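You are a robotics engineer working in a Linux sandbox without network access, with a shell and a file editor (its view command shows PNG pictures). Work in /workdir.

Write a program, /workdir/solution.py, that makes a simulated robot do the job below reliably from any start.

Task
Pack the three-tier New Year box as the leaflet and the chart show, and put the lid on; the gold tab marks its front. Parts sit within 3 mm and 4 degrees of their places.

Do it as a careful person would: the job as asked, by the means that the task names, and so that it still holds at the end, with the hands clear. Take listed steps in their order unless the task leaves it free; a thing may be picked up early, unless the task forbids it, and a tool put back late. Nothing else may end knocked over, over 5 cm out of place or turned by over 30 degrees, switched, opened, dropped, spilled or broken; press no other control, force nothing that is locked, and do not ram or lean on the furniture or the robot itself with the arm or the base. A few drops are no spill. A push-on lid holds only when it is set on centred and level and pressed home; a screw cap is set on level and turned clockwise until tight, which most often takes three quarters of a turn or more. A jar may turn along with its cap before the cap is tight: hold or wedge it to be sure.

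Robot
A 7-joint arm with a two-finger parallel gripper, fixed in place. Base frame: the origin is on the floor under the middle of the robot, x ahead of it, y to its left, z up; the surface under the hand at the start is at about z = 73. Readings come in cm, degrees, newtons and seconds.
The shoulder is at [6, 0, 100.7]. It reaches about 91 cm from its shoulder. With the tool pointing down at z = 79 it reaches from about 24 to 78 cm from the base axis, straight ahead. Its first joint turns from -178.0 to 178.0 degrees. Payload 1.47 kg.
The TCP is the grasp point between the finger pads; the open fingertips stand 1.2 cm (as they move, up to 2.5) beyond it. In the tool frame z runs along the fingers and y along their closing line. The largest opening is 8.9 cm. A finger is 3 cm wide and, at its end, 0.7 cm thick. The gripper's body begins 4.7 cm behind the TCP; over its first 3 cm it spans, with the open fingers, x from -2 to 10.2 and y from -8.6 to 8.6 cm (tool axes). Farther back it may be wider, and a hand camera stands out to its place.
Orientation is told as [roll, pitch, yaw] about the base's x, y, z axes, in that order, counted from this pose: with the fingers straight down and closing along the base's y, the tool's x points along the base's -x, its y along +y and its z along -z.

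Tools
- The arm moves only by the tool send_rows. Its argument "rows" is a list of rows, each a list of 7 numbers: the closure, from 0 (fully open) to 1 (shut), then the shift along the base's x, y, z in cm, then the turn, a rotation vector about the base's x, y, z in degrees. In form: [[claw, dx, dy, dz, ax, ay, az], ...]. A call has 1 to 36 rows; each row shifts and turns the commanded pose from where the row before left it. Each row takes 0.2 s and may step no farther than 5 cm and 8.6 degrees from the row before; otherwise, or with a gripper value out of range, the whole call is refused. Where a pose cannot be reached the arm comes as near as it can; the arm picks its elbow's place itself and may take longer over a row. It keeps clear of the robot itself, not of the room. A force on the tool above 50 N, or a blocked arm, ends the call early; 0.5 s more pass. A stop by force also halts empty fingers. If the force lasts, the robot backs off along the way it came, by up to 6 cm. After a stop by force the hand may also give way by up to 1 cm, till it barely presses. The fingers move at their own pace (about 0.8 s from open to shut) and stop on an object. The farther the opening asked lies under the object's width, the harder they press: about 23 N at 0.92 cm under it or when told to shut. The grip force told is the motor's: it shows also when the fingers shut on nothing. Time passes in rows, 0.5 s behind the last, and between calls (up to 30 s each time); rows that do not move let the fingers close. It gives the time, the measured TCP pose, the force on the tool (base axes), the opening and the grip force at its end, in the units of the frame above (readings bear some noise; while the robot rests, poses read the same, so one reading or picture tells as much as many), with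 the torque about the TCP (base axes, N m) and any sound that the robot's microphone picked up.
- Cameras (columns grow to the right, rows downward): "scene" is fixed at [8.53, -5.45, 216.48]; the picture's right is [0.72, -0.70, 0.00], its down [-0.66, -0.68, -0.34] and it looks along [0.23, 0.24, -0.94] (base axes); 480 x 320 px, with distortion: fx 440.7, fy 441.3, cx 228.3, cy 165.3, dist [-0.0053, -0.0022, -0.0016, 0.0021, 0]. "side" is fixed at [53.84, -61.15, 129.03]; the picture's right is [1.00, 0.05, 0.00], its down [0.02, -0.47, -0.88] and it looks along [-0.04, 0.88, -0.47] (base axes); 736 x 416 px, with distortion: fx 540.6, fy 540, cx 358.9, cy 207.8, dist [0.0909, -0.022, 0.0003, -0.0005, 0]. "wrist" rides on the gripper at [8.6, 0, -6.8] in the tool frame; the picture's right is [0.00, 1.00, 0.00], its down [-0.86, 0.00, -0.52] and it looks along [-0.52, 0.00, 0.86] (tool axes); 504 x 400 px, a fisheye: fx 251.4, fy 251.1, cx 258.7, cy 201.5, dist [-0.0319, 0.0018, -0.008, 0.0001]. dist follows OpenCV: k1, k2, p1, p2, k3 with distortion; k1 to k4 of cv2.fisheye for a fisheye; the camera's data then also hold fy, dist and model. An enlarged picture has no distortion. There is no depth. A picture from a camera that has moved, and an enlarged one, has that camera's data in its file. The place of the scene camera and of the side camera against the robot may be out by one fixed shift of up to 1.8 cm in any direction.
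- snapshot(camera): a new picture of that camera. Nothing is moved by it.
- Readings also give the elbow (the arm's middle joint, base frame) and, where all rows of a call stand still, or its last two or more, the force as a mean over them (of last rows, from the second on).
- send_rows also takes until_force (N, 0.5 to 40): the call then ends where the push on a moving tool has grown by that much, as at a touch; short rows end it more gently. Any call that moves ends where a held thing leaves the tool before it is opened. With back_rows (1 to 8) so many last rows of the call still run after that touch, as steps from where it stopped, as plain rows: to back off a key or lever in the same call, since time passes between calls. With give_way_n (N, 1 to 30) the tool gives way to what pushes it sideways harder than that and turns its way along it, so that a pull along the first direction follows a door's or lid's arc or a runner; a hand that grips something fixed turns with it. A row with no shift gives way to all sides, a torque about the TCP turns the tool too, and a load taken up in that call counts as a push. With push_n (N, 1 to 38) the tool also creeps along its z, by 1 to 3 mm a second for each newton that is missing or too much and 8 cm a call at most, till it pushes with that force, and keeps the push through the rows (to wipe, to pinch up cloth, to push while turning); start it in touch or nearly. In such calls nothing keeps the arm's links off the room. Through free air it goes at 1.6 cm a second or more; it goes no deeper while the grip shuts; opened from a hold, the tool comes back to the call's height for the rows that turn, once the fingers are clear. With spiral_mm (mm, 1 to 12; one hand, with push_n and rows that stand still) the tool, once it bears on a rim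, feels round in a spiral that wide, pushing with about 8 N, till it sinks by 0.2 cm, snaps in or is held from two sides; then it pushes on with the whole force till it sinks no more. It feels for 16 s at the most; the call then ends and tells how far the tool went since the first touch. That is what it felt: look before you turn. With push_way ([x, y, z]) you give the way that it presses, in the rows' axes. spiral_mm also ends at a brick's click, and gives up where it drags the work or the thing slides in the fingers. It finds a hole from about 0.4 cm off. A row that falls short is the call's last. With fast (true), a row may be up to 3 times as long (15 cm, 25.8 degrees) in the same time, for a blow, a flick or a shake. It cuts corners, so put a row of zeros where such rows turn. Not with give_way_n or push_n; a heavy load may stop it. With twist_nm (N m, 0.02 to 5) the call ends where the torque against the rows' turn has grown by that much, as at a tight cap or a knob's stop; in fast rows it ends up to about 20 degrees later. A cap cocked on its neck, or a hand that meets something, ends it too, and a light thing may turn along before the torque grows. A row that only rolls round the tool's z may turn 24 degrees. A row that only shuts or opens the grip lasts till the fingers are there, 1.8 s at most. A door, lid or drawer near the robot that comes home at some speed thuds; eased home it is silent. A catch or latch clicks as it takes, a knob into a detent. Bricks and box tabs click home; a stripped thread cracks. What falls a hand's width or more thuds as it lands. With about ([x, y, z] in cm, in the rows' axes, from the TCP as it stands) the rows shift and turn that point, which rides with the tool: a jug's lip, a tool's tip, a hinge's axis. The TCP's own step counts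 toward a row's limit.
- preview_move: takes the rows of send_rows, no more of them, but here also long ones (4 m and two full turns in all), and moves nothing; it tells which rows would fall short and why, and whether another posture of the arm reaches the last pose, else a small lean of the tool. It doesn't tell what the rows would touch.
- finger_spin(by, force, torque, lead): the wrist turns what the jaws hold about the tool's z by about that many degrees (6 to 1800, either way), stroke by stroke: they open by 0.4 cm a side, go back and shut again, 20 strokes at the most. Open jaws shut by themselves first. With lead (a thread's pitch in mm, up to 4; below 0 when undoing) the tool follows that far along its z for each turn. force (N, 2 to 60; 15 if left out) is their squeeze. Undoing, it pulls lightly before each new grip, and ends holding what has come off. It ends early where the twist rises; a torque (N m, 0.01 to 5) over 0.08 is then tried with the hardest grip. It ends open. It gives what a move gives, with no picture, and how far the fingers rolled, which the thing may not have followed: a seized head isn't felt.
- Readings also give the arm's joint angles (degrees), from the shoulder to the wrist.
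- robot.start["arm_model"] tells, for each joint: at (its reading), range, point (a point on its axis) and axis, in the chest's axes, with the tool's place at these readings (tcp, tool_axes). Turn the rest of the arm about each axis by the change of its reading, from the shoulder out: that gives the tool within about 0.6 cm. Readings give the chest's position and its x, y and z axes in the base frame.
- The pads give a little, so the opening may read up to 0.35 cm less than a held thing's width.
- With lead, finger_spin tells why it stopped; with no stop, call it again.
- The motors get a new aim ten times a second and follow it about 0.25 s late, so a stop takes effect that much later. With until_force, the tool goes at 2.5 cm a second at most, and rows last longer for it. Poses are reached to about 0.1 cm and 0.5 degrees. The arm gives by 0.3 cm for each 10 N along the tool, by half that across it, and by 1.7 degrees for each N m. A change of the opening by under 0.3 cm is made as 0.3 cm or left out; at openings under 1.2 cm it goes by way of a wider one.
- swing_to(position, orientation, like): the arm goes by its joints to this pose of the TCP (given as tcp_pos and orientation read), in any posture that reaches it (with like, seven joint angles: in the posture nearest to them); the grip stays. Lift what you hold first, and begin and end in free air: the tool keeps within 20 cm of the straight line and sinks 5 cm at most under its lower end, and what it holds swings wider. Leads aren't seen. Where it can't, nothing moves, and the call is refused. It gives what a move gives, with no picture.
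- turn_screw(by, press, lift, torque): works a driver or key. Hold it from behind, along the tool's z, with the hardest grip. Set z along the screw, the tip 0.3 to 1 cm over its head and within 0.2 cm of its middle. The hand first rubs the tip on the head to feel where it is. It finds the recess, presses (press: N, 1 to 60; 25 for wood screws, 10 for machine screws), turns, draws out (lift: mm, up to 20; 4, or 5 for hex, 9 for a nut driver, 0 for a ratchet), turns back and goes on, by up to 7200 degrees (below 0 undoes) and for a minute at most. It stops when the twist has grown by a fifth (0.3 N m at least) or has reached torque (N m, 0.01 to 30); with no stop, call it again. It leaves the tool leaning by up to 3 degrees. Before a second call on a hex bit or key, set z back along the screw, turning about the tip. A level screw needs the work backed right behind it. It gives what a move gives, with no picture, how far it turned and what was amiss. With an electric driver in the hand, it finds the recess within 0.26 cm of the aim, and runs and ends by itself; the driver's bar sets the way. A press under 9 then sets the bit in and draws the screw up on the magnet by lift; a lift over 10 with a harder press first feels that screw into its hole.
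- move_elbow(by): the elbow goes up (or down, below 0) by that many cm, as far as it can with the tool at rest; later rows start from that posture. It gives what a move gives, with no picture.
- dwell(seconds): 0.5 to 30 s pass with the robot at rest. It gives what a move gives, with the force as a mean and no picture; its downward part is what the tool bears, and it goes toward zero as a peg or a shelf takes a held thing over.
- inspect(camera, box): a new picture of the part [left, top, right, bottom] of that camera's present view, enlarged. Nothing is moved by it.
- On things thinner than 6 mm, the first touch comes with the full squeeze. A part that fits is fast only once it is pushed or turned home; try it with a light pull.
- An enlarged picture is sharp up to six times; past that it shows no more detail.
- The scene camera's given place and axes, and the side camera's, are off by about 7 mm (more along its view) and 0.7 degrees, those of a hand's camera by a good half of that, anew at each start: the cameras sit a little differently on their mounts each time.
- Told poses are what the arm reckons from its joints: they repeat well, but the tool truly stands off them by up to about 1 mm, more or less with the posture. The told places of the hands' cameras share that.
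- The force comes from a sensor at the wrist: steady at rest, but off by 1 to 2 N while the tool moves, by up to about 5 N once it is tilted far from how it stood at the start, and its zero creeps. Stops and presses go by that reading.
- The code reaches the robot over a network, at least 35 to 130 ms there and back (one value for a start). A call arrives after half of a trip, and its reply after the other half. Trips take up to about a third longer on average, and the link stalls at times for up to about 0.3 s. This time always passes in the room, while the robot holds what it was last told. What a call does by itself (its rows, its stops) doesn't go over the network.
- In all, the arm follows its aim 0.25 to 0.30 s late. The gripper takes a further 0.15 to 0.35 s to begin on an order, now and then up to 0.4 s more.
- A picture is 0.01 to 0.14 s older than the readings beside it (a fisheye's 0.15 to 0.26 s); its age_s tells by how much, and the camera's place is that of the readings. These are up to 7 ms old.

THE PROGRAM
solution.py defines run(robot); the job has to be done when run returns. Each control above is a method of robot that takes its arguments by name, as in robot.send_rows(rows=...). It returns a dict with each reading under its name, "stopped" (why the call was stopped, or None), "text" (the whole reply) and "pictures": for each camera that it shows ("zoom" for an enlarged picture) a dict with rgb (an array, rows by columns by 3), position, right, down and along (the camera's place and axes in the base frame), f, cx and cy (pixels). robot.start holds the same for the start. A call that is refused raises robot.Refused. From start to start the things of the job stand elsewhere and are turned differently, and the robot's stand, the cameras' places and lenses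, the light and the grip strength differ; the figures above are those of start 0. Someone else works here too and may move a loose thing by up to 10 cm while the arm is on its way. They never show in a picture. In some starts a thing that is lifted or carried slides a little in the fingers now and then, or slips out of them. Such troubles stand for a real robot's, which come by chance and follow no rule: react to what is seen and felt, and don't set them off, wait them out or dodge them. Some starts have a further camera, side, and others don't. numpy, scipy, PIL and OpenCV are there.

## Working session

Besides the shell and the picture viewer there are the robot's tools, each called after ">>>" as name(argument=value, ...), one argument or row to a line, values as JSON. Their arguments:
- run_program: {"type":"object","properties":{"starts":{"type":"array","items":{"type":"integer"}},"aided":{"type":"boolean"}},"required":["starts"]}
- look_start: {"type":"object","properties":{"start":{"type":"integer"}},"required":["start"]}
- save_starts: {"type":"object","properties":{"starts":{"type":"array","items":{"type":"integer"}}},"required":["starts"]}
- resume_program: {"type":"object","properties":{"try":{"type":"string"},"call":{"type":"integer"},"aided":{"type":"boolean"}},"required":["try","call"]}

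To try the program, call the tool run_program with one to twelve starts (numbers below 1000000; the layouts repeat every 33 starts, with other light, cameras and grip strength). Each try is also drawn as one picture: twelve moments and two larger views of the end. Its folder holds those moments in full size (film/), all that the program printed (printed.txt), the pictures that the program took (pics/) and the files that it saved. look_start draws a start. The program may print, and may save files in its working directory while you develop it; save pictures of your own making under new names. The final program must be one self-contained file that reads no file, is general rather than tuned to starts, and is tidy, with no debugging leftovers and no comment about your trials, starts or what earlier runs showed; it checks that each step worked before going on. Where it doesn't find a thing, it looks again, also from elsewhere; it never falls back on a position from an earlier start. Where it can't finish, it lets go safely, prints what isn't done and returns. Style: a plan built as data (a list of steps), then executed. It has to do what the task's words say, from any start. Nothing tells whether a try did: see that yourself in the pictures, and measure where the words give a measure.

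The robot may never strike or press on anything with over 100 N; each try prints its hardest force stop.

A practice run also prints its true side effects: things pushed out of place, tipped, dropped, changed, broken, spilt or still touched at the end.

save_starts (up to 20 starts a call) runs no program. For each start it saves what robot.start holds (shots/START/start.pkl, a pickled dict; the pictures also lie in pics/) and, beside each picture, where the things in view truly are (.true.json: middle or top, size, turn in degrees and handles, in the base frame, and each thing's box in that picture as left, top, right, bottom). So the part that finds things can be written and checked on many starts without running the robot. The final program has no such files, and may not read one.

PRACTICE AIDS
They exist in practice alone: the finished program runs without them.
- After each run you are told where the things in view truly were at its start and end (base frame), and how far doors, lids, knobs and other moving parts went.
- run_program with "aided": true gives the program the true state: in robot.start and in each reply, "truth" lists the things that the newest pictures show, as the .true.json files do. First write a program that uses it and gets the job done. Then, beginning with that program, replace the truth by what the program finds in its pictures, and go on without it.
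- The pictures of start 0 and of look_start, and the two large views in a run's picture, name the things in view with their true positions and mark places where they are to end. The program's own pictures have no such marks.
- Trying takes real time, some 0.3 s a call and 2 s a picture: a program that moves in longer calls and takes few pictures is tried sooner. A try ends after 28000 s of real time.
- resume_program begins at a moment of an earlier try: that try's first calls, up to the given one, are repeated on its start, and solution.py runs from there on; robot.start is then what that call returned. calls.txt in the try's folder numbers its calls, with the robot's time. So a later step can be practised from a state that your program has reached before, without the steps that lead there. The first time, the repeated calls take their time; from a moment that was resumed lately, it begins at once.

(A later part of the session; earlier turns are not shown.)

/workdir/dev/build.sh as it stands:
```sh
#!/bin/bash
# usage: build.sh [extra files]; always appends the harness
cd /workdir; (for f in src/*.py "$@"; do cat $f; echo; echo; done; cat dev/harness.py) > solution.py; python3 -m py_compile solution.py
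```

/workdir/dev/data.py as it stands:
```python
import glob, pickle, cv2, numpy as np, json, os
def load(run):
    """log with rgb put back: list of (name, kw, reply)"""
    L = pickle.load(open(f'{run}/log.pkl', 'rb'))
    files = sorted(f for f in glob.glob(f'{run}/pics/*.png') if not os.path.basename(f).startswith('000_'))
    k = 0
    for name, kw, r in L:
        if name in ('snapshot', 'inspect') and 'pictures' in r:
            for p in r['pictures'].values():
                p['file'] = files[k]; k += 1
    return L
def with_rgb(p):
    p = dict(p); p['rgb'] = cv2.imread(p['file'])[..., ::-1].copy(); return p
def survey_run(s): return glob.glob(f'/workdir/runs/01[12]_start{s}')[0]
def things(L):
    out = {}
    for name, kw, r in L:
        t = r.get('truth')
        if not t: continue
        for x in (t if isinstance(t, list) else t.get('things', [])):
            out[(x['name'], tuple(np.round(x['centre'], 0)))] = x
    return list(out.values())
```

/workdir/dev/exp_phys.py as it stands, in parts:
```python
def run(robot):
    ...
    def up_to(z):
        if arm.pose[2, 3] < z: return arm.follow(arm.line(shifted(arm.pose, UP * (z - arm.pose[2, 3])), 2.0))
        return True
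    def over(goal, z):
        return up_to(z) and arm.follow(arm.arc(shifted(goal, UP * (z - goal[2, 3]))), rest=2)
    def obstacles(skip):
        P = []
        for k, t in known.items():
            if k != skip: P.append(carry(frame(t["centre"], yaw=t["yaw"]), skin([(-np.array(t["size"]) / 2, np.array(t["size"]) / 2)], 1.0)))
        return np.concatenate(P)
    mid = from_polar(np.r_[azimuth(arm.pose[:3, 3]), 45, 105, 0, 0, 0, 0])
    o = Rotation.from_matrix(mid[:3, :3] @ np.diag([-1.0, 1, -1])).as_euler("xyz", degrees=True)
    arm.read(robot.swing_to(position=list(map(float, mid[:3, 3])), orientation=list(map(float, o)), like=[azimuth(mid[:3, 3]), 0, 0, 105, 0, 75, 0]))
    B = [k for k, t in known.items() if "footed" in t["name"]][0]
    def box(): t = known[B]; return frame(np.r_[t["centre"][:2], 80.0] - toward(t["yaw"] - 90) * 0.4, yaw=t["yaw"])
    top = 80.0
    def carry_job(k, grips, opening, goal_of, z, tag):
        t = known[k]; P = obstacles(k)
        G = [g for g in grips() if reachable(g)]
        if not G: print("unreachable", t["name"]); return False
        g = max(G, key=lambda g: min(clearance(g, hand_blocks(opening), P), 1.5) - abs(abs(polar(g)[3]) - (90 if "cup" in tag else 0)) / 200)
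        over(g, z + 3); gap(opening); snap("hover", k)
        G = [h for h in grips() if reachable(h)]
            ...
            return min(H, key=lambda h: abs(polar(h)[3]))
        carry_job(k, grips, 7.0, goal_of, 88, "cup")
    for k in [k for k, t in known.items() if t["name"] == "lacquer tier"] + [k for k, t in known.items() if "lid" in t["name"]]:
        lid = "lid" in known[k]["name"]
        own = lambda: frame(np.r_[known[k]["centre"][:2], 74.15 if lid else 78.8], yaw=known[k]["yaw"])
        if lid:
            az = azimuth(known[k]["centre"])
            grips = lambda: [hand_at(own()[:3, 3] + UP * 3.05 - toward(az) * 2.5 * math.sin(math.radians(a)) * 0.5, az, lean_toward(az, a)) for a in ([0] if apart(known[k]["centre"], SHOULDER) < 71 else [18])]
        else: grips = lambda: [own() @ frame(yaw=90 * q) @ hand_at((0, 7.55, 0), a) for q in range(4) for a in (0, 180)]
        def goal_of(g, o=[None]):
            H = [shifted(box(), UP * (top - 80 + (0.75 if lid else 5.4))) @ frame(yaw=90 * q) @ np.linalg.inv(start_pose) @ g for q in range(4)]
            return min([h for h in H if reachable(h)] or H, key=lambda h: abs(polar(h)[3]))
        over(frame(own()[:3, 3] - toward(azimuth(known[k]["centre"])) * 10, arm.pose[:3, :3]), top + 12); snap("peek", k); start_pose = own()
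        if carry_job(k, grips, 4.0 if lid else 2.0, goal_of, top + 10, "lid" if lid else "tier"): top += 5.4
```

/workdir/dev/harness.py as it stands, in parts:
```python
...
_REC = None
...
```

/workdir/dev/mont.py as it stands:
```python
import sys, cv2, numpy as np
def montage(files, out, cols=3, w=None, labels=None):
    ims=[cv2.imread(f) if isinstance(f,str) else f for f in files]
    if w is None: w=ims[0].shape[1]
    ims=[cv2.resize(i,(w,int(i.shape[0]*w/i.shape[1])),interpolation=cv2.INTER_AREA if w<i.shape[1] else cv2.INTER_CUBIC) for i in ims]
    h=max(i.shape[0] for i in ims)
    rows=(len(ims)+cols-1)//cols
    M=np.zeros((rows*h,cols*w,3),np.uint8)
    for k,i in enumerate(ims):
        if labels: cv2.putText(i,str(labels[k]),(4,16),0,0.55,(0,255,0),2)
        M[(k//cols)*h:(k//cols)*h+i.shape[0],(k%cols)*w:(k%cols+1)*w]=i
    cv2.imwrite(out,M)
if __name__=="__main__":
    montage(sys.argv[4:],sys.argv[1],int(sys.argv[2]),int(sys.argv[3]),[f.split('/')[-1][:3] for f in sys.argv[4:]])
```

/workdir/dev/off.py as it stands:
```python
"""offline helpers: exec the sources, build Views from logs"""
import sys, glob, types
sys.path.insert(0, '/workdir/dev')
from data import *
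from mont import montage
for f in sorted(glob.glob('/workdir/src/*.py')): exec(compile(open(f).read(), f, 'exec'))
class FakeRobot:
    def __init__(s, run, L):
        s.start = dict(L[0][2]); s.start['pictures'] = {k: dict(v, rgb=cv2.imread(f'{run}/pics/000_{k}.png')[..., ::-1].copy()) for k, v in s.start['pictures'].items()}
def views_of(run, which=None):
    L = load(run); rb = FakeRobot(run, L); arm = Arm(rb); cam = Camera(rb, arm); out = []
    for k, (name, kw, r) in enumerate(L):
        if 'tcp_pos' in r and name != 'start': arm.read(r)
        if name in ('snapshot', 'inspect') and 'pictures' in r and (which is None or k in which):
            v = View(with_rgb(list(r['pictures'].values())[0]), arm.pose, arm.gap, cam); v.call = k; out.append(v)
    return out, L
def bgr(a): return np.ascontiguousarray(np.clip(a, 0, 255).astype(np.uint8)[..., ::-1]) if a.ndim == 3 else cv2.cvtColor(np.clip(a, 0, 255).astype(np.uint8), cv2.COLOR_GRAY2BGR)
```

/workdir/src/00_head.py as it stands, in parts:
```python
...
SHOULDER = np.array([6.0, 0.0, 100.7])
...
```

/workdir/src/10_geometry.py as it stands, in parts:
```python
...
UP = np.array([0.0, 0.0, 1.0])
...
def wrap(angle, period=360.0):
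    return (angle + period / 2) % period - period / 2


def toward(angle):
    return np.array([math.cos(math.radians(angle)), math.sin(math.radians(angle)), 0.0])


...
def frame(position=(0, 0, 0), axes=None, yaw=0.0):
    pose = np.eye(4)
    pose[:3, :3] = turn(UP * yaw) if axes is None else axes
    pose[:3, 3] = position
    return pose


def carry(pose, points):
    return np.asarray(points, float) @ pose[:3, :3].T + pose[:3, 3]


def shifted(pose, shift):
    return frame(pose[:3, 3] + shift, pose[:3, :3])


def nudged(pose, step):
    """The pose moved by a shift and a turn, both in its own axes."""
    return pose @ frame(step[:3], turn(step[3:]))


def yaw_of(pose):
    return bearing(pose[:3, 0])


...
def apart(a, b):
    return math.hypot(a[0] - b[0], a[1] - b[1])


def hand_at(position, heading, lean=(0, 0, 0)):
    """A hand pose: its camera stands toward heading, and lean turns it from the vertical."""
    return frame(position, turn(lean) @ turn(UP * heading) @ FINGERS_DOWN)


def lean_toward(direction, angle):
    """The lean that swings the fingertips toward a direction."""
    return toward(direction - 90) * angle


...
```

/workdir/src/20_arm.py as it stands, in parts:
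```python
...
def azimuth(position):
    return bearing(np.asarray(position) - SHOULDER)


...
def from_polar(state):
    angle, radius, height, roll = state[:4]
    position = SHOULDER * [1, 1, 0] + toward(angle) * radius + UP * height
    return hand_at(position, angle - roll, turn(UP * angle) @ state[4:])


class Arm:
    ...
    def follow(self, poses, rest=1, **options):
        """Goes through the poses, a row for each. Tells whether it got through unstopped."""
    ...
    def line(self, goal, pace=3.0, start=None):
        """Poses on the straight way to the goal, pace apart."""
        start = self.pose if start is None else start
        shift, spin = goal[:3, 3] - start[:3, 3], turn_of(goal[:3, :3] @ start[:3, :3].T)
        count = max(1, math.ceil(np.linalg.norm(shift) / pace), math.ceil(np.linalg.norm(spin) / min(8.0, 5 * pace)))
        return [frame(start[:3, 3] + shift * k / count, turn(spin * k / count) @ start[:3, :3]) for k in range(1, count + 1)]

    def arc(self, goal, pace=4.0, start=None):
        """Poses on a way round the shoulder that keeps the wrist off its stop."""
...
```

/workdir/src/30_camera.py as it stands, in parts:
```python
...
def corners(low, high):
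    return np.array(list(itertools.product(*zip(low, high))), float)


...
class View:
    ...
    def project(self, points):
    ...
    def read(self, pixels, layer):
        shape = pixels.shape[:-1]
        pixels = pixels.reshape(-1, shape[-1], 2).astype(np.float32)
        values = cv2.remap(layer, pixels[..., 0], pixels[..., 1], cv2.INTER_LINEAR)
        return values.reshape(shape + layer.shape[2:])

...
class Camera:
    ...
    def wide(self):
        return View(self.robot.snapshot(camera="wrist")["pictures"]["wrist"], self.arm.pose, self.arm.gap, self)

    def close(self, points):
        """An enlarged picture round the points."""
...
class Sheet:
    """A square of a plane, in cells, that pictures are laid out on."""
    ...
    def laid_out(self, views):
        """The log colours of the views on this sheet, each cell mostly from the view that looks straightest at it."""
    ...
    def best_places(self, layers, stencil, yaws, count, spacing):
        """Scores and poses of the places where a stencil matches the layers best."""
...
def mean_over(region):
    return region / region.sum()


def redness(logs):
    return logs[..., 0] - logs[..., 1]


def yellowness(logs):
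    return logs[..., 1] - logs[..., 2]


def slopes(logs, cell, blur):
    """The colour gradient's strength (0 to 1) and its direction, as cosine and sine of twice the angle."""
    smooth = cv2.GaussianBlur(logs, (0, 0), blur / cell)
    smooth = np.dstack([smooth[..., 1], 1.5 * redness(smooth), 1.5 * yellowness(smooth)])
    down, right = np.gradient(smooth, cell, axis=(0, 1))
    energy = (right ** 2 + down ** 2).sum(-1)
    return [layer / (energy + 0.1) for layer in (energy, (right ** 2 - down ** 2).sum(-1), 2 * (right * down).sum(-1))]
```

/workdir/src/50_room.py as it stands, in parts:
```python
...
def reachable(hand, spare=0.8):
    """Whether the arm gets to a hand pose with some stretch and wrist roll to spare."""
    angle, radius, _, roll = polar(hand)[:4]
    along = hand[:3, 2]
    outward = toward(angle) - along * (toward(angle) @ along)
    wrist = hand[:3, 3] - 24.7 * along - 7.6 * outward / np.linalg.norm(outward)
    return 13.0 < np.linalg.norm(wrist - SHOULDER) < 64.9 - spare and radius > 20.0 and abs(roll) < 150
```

View /workdir/view/m.png

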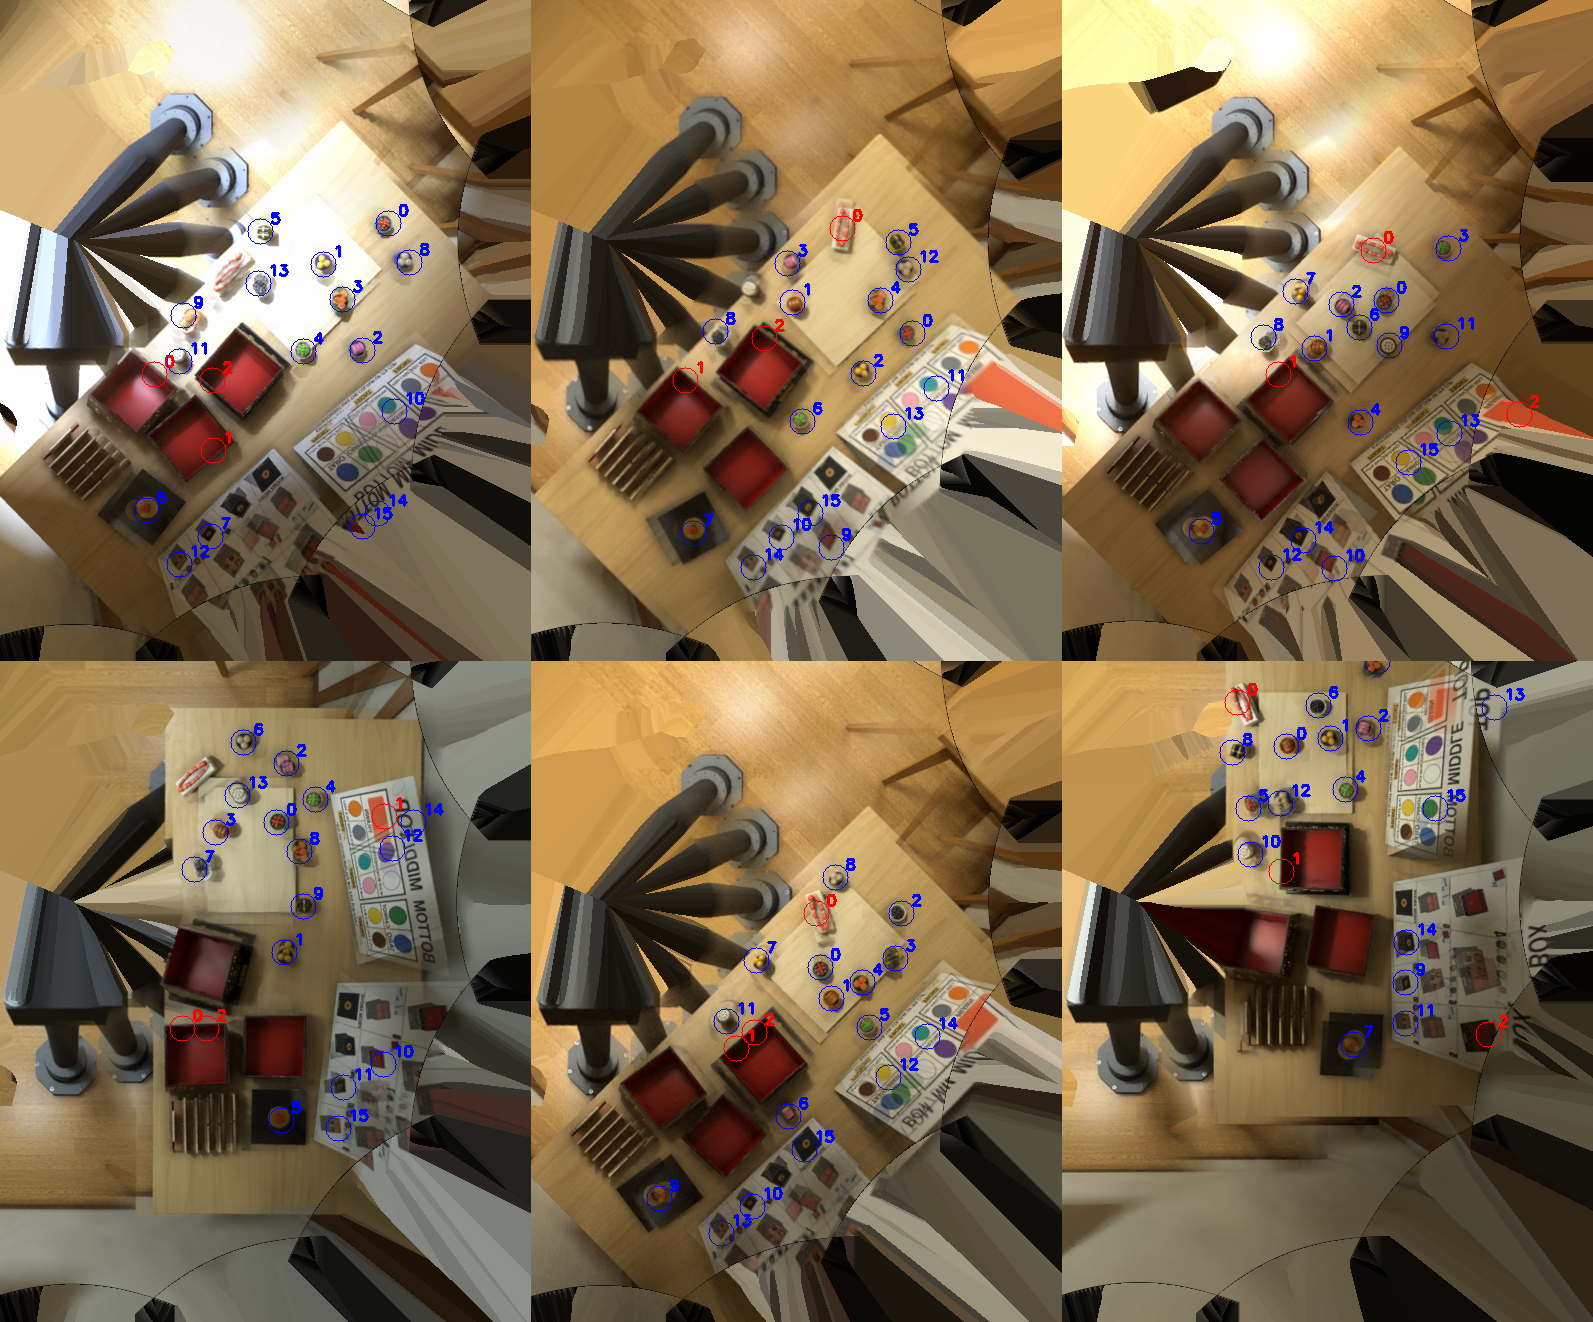

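```bash
cd /workdir; cat > src/35_edges.py <<'EOF'
# ---------------------------------------------------------------- fitting edges

RED, PALE, GOLD = (1.0, -1.0, 0.0), (0.3, 0.5, 0.2), (0.5, 0.5, -1.0)


@dataclass
class Edge:
    """Points of an edge; the colour mix `rising` grows along `across`, or any colour changes there if it is None."""
    points: np.ndarray
    along: np.ndarray
    across: np.ndarray
    rising: tuple = None


def straight(start, end, across, rising, spacing=0.35):
    count = max(3, round(np.linalg.norm(np.subtract(end, start)) / spacing))
    along = np.subtract(end, start) / np.linalg.norm(np.subtract(end, start))
    return Edge(np.linspace(start, end, count), np.tile(along, (count, 1)), np.tile(across, (count, 1)), rising)


def circle(radius, height, rising, angles=np.arange(0, 360, 6)):
    out = np.array([toward(angle) for angle in angles])
    return Edge(out * radius + UP * height, np.cross(UP, out), -out, rising)


def square(half, height, rising, inward=True):
    sides = [(toward(angle), toward(angle + 90)) for angle in (0, 90, 180, 270)]
    return [straight(out * half + UP * height - side * (half - 0.4), out * half + UP * height + side * (half - 0.4),
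                     -out if inward else out, rising) for out, side in sides]


@dataclass
class Marks:
    """Where one view shows the edge points of a part."""
    view: View
    points: np.ndarray
    pixels: np.ndarray
    normals: np.ndarray
    spread: np.ndarray
    looked_for: int

    def misses(self, pose):
        return ((self.view.project(carry(pose, self.points)) - self.pixels) * self.normals).sum(1) / self.spread


def trace(view, pose, edge, reach):
    """Looks across an edge, up to reach each way, for the step in the picture."""
    points = carry(pose, edge.points)
    pixels = view.project(points)
    along, across = (view.project(points + 0.02 * way @ pose[:3, :3].T) - pixels for way in (edge.along, edge.across))
    along /= np.maximum(np.linalg.norm(along, axis=1, keepdims=True), 1e-9)
    normals = along[:, ::-1] * [1, -1]
    normals *= np.where((normals * across).sum(1) < 0, -1, 1)[:, None]
    scale = view.focus[0] / np.linalg.norm(points - view.eye, axis=1)
    span = np.maximum(reach * scale, 2.0)
    steps = np.arange(-math.ceil(span.max()) - 4, math.ceil(span.max()) + 4.1, 0.5)
    lines = pixels[:, None] + normals[:, None] * steps[:, None]
    sideways = along[:, None] * np.clip(0.06 * scale, 0.7, 3.0)[:, None, None]
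    colours = np.mean([view.read(lines + sideways * k, view.rgb) for k in (-1, -0.5, 0, 0.5, 1)], axis=0)
    change = 2 * ndimage.gaussian_filter1d(colours, 1.8, axis=1, order=1, mode="nearest")
    change = np.linalg.norm(change, axis=-1) / 1.7 if edge.rising is None else change @ edge.rising
    peaks = (change > np.roll(change, 1, 1)) & (change >= np.roll(change, -1, 1)) & (np.abs(steps) <= span[:, None])
    best = np.where(peaks, change * np.exp(-0.5 * (steps / span[:, None]) ** 2), 0).argmax(1).clip(1, len(steps) - 2)
    rows = np.arange(len(points))
    before, peak, after = (change[rows, best + k] for k in (-1, 0, 1))
    offset = steps[best] + 0.25 * (after - before) / np.maximum(2 * peak - before - after, 1e-6)
    found = pixels + normals * offset[:, None]
    clear = view.clear.astype(np.float32)
    shown = view.read(pixels[None], clear)[0] > 0.99
    good = shown & peaks[rows, best] & (peak > 1.5) & (view.read(found[None], clear)[0] > 0.99)
    spread = np.hypot(0.3 + 2.0 / np.maximum(peak, 1.5), 0.012 * scale)
    return edge.points[good], found[good], normals[good], spread[good], int(shown.sum())


def marks(view, part, pose, reach):
    eye = carry(np.linalg.inv(pose), view.eye)
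    *columns, looked_for = zip(*(trace(view, pose, edge, reach) for edge in part.edges(eye)))
    return Marks(view, *(np.concatenate(column) for column in columns), sum(looked_for))


def softened(misses, scale):
    """Residuals whose squares sum to a loss that lets outliers go."""
    return np.sign(misses) * scale * np.sqrt(np.log1p((misses / scale) ** 2))


def fit(part, views, guess, freedom, reaches=(0.6, 0.3, 0.15, 0.08)):
    """The pose near a guess at which the part's edges lie on the pictures, and the share of them that do.

    freedom tells how far the guess may be out, in shift and turn along its own axes."""
    freedom = np.asarray(freedom, float)
    free, step = freedom > 0, np.zeros(6)

    def posed(values):
        step[free] = values * freedom[free]
        return nudged(guess, step)

    values = np.zeros(free.sum())
    for reach in reaches:
        found = [marks(view, part, posed(values), reach) for view in views]
        values = least_squares(
            lambda v: np.concatenate([softened(m.misses(posed(v)), 1.0 + 8 * reach) for m in found] + [3 * v]),
            values, max_nfev=12).x
    pose = posed(values)
    return pose, sum((np.abs(m.misses(pose)) < 2).sum() for m in found) / max(30, sum(m.looked_for for m in found))


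def calibrate(camera, part, views):
    """Finds the camera's true seat, and with it the place of a level part whose height is known."""
    guess, values = part.pose, np.zeros(9)
    slack = np.array([2.0, 2.0, 5.0, 0.4, 0.4, 0.4, 0.6, 0.6, 0.6])

    def misses(trial, found, scale):
        x, y, yaw, *error = trial * slack
        camera.error, part.pose = np.array(error), nudged(guess, [x, y, 0, 0, 0, yaw])
        return np.concatenate([softened(m.misses(part.pose), scale) for m in found] + [3 * trial])

    for reach in (0.9, 0.5, 0.25, 0.12, 0.08):
        found = [marks(view, part, part.pose, reach) for view in views]
        values = least_squares(misses, values, args=(found, 1.0 + 8 * reach), max_nfev=15).x
        misses(values, found, 1.0)
    return sum((np.abs(m.misses(part.pose)) < 2).sum() for m in found) / max(30, sum(m.looked_for for m in found))
EOF
cat > src/40_parts.py <<'EOF'
# ---------------------------------------------------------------- the parts

LEVEL = (1.0, 1.0, 0, 0, 0, 5.0)


class Part:
    """A thing of the job. Its origin is the middle of its top rim, edge or face."""
    blocks = ()
    depth = 0.0
    period = 360

    def __init__(self, name, pose):
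        self.name, self.pose = name, pose

    @property
    def position(self):
        return self.pose[:3, 3]

    def hull(self, pose=None, margin=0.0):
        points = np.concatenate([corners(*block) for block in self.blocks])
        return carry(self.pose if pose is None else pose, corners(points.min(0) - margin, points.max(0) + margin))


class Tier(Part):
    blocks = [((-7.8, 7.3, -5.8), (7.8, 7.8, 0)), ((-7.8, -7.8, -5.8), (7.8, -7.3, 0)),
              ((7.3, -7.8, -5.8), (7.8, 7.8, 0)), ((-7.8, -7.8, -5.8), (-7.3, 7.8, 0))]
    depth, period, yaws = 5.8, 90, range(0, 90, 4)

    @staticmethod
    def layers(logs, cell):
        return [np.clip((redness(logs) - 0.35) / 0.4, 0, 1)]

    @staticmethod
    def stencil(x, y):
        out = np.maximum(abs(x), abs(y))
        return [mean_over((out > 5.5) & (out < 7.2)) - mean_over((out > 7.5) & (out < 8.7))]

    def edges(self, eye):
        return square(7.31, 0, RED)


class Lid(Part):
    blocks = [((-7.8, -7.8, -1.15), (7.8, 7.8, 0)), ((-1.1, -1.1, 0), (1.1, 1.1, 2.05))]
    depth, period, yaws = 1.15, 90, range(0, 90, 5)

    @staticmethod
    def layers(logs, cell):
        return [np.minimum(yellowness(logs), 1.0) + 0.3 * logs[..., 1]]

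    @staticmethod
    def stencil(x, y):
        out, radius = np.maximum(abs(x), abs(y)), np.hypot(x, y)
        return [0.6 * mean_over((radius > 1.5) & (radius < 2.8)) - 0.5 * mean_over((radius > 3.4) & (radius < 5))
                + 0.4 * mean_over((out > 8.1) & (out < 9)) - 0.5 * mean_over((out > 6) & (out < 7.5))]

    def edges(self, eye):
        return square(7.8, 0, PALE, inward=False) + [circle(3.0, 0.03, GOLD)]


class Rack(Part):
    """The rack with its dividers; y points from the short one to the hindmost."""
    blocks = [((-7.3, -9.0, -4.4), (7.3, 9.0, -2.4))]
    yaws = range(0, 360, 3)

    @staticmethod
    def layers(logs, cell):
        return [logs[..., 1]]

    @staticmethod
    def stencil(x, y):
        span, off = (abs(x) < np.where(y < -6, 3.8, 7)) & (abs(y) < 9), abs(y % 3 - 1.5)
        return [mean_over(span & (off < 0.25)) - mean_over(span & (off > 0.6))]


class Cup(Part):
    blocks = [((-2.2, -1.2, -2.6), (2.2, 1.2, 1.0)), ((-1.2, -2.2, -2.6), (1.2, 2.2, 1.0))]
    depth, yaws = 2.6, [0]

    @staticmethod
    def layers(logs, cell):
        return slopes(logs, cell, 0.2)

    @staticmethod
    def stencil(x, y):
        radius, angle = np.hypot(x, y), 2 * np.arctan2(y, x)
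        ring = mean_over((radius > 1.9) & (radius < 2.7))
        return [0.5 * mean_over(radius < 1.5) - 0.7 * mean_over((radius > 3.6) & (radius < 6)),
                ring * np.cos(angle), ring * np.sin(angle)]


class Tray(Part):
    blocks = [((-5.7, -2.2, -2.0), (5.7, 2.2, 0)), ((-5.2, -1.6, 0), (5.2, 1.6, 1.7))]
    depth, period, yaws = 2.0, 180, range(0, 180, 6)

    @staticmethod
    def layers(logs, cell):
        return [np.clip(redness(logs), 0.1, 0.7), slopes(logs, cell, 0.2)[0]]

    @staticmethod
    def stencil(x, y):
        out = np.maximum(abs(x) - 5.7, abs(y) - 2.2)
        return [mean_over(out < -0.5) - mean_over((out > -0.2) & (out < 1.2)),
                0.5 * (mean_over(out < -0.5) - mean_over((out > 1.5) & (out < 4)))]
EOF
cd dev; cat > t5.py <<'EOF'
from off import *
import time
for s in map(int,sys.argv[1:]):
    V,L=views_of(survey_run(s)); T=things(L); out=f'{s:2d}'; t0=time.time(); cam=V[0].camera
    sh=Sheet(frame((35,20,79.2)),80,0.3); M=sh.laid_out(V)
    P=sh.best_places(Tier.layers(M,0.3),Tier.stencil,Tier.yaws,3,12); tiers=[]
    for sc,p in P:
        t=Tier('t',p); vs=sorted(V,key=lambda v:apart(v.eye,p[:3,3]))[:3]
        t.pose,sup=fit(t,vs,p,(1,1,1.5,0,0,5),(1.0,0.6,0.3,0.2)); tiers.append(t)
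        tt=min([x for x in T if 'tier' in x['name']],key=lambda x:apart(x['centre'],t.position))
        out+=f" | {tt['name'][:4]} z {t.position[2]:.2f} sup {sup:.2f} dyaw {wrap(yaw_of(t.pose)-tt['yaw'],90):.1f}"
    print(out,'%.1f'%(time.time()-t0))
EOF
python3 t5.py `seq 0 22`
```

```text
 0 | lacq z 78.83 sup 0.87 dyaw 0.4 | lacq z 78.82 sup 0.91 dyaw -0.4 | foot z 80.04 sup 0.96 dyaw -0.6 0.7
 1 | lacq z 79.03 sup 0.94 dyaw -0.4 | foot z 80.26 sup 0.94 dyaw -0.4 | lacq z 79.04 sup 0.97 dyaw -0.3 0.6
 2 | foot z 79.89 sup 0.77 dyaw -0.2 | lacq z 78.72 sup 0.64 dyaw -0.5 | lacq z 78.59 sup 0.62 dyaw 0.1 0.7
 3 | foot z 79.46 sup 0.82 dyaw 0.2 | lacq z 78.38 sup 0.98 dyaw 0.1 | lacq z 78.16 sup 0.93 dyaw 0.0 0.6
 4 | lacq z 78.51 sup 0.85 dyaw 0.4 | foot z 79.78 sup 0.86 dyaw 0.1 | lacq z 78.81 sup 0.91 dyaw -0.2 0.7
 5 | lacq z 78.56 sup 0.93 dyaw -0.0 | lacq z 78.46 sup 0.98 dyaw 0.0 | foot z 79.73 sup 0.99 dyaw -0.5 0.6
 6 | foot z 79.57 sup 1.00 dyaw 0.4 | lacq z 78.34 sup 1.00 dyaw 0.6 | lacq z 78.46 sup 1.00 dyaw 0.1 0.6
 7 | lacq z 78.45 sup 0.97 dyaw -0.5 | lacq z 78.54 sup 0.92 dyaw 0.2 | foot z 79.62 sup 0.99 dyaw 0.2 0.6
 8 | lacq z 78.71 sup 0.90 dyaw 0.0 | foot z 79.96 sup 0.70 dyaw 0.1 | lacq z 78.35 sup 0.92 dyaw 0.4 0.7
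 9 | lacq z 79.15 sup 1.00 dyaw 0.2 | lacq z 78.92 sup 0.98 dyaw 0.4 | foot z 80.27 sup 0.99 dyaw 0.3 0.6
10 | foot z 79.55 sup 0.74 dyaw -0.8 | lacq z 78.60 sup 0.65 dyaw -0.4 | lacq z 78.56 sup 0.64 dyaw -1.0 0.7
11 | lacq z 79.13 sup 0.86 dyaw 0.1 | foot z 80.27 sup 0.92 dyaw -0.7 | lacq z 79.01 sup 1.00 dyaw -0.1 0.6
12 | lacq z 78.85 sup 1.00 dyaw -0.0 | lacq z 79.00 sup 0.99 dyaw 0.4 | foot z 80.12 sup 0.94 dyaw -0.1 0.6
13 | foot z 79.38 sup 0.84 dyaw 0.2 | lacq z 78.08 sup 0.93 dyaw 0.4 | lacq z 78.34 sup 0.97 dyaw -0.1 0.6
14 | lacq z 79.37 sup 1.00 dyaw 0.4 | foot z 80.50 sup 0.97 dyaw 0.3 | lacq z 79.51 sup 0.97 dyaw 0.0 0.6
15 | lacq z 78.54 sup 0.88 dyaw -0.1 | foot z 79.76 sup 0.91 dyaw -0.6 | lacq z 78.50 sup 0.90 dyaw 0.1 0.7
16 | lacq z 79.42 sup 1.00 dyaw -0.0 | lacq z 79.37 sup 1.00 dyaw -0.1 | foot z 80.58 sup 1.00 dyaw -0.5 0.6
17 | foot z 78.45 sup 0.66 dyaw -0.9 | lacq z 77.43 sup 0.66 dyaw -0.7 | lacq z 77.40 sup 0.66 dyaw -0.4 0.7
18 | foot z 79.06 sup 1.00 dyaw 0.1 | lacq z 77.88 sup 1.00 dyaw -0.1 | lacq z 77.98 sup 0.90 dyaw -0.3 0.6
19 | lacq z 78.37 sup 0.91 dyaw -0.2 | foot z 79.54 sup 0.94 dyaw -0.2 | lacq z 78.19 sup 1.00 dyaw 0.0 0.6
20 | lacq z 78.54 sup 0.96 dyaw -0.5 | foot z 79.79 sup 0.91 dyaw -0.4 | lacq z 78.77 sup 0.88 dyaw 1.0 0.6
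21 | foot z 79.22 sup 1.00 dyaw 0.3 | lacq z 78.04 sup 1.00 dyaw 0.3 | lacq z 78.03 sup 0.98 dyaw -0.3 0.6
22 | lacq z 78.77 sup 0.63 dyaw 0.4 | foot z 79.76 sup 0.75 dyaw 0.1 | lacq z 78.55 sup 0.71 dyaw 0.2 0.6
```

```bash
cd /workdir; cat >> src/50_room.py <<'EOF'


def within_reach(hand):
    """The pose, drawn in toward the shoulder if it is too far out."""
    for _ in range(40):
        if reachable(hand, 0.3) or apart(hand[:3, 3], SHOULDER) < 50:
            break
        hand = shifted(hand, -toward(azimuth(hand[:3, 3])) * 0.5)
    return hand


def overlook(angle, radius):
    """A hand pose high over the table whose camera looks down near a place given from the shoulder."""
    return from_polar(np.r_[angle, np.clip(radius - 3, 36, 60), 108, 0, lean_toward(0, 26)])
EOF
python3 - <<'EOF'
s=open('/workdir/dev/exp_phys.py').read()
s=s.replace("hand_at((0, 7.55, 0), a)","hand_at((0, 7.55, 0.85), a)").replace("(0.75 if lid else 5.4)","(0.55 if lid else 5.2)").replace("top += 5.4","top += 5.2")
s=s.replace("    B = [k for k","    VISION\n    B = [k for k")
vis='''def tag(v, name): _REC.log[-1][2]["tag"] = name; return v
    V = []
    for radius, angles in ((63, np.arange(-45, 91, 22.5)), (41, np.arange(90, -46, -27))):
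        for a in angles: arm.follow(arm.arc(overlook(a, radius)), rest=1); V.append(tag(cam.wide(), "survey"))
    def find(kind, z, count, spacing):
        sh = Sheet(frame((35, 20, z)), 84, 0.25); return sh.best_places(kind.layers(sh.laid_out(V), 0.25), kind.stencil, kind.yaws, count, spacing)
    tiers = []
    for sc, p in find(Tier, 79.2, 3, 12):
        t = Tier("t", p); t.pose, _ = fit(t, sorted(V, key=lambda v: apart(v.eye, t.position))[:3], p, (1, 1, 1.5, 0, 0, 5), (1.0, 0.6, 0.3, 0.2)); tiers.append(t)
    bot = max(tiers, key=lambda t: t.position[2]); bot.pose[2, 3] = 80; C = []; az = azimuth(bot.position)
    for n, roll in enumerate(sorted(wrap(az - yaw_of(bot.pose) - 90 * q) for q in range(4))):
        h = az - np.clip(roll, -140, 140)
        P = [hand_at(bot.position + toward(az - roll) * 13.5 - toward(h) * 8.65 + UP * 15, h), hand_at(bot.position + UP * 7, h)]
        for p in (P if n % 2 == 0 else P[::-1]):
            arm.follow(arm.arc(p), rest=2); C.append(tag(cam.close(bot.hull(margin=1.5)), "calib"))
    print("calib", calibrate(cam, bot, C), np.round(cam.error, 2), np.round(bot.position, 2), yaw_of(bot.pose))
    up_to(98)
    lid = find(Lid, 74.15, 1, 10)[0][1]; rack = find(Rack, 77.4, 1, 10)[0][1]
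    free = lambda p: all(np.abs(carry(np.linalg.inv(q), p[:3, 3])[:2]).max() > 9 for q in [t.pose for t in tiers] + [lid, rack])
    cups = [(s, p) for s, p in find(Cup, 76.1, 18, 4) if free(p)][:14]; trays = [(s, p) for s, p in find(Tray, 76.2, 25, 6) if free(p)][:2]
    todo = [("cup", Cup, s, p) for s, p in cups] + [("tray", Tray, s, p) for s, p in trays] + [("rack", Rack, 1, rack), ("lid", Lid, 1, lid)]
    todo.sort(key=lambda e: azimuth(e[3][:3, 3]))
    for name, kind, s, p in todo:
        arm.follow(arm.arc(overlook(azimuth(p[:3, 3]), apart(p[:3, 3], SHOULDER))), rest=1); tag(cam.close(kind(name, p).hull(margin=1.5)), ("over", name, s, p))
    for name, kind, s, p in todo[::-1]:
        if apart(p[:3, 3], SHOULDER) > 69 or (name == "cup" and s < 0.75) or (name == "tray" and p is not trays[0][1]): continue
        a = azimuth(p[:3, 3]); H = [a + 90, a - 30] if name == "cup" else sorted([yaw_of(p), yaw_of(p) + 180], key=lambda h: abs(wrap(a - h)))[:1] * 2
        for h, z in zip(H, (13, 7.5)):
            over(hand_at(p[:3, 3], h), max(89, p[2, 3] + z)); arm.follow(arm.line(hand_at(p[:3, 3] + UP * z, h)), rest=1); tag(cam.close(kind(name, p).hull(margin=1.5)), ("near", name, s, p))
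    up_to(95)'''
s=s.replace("VISION",vis)
open('/workdir/dev/exp_phys2.py','w').write(s)
EOF
dev/build.sh dev/exp_phys2.py
```

```text
(no output)
```

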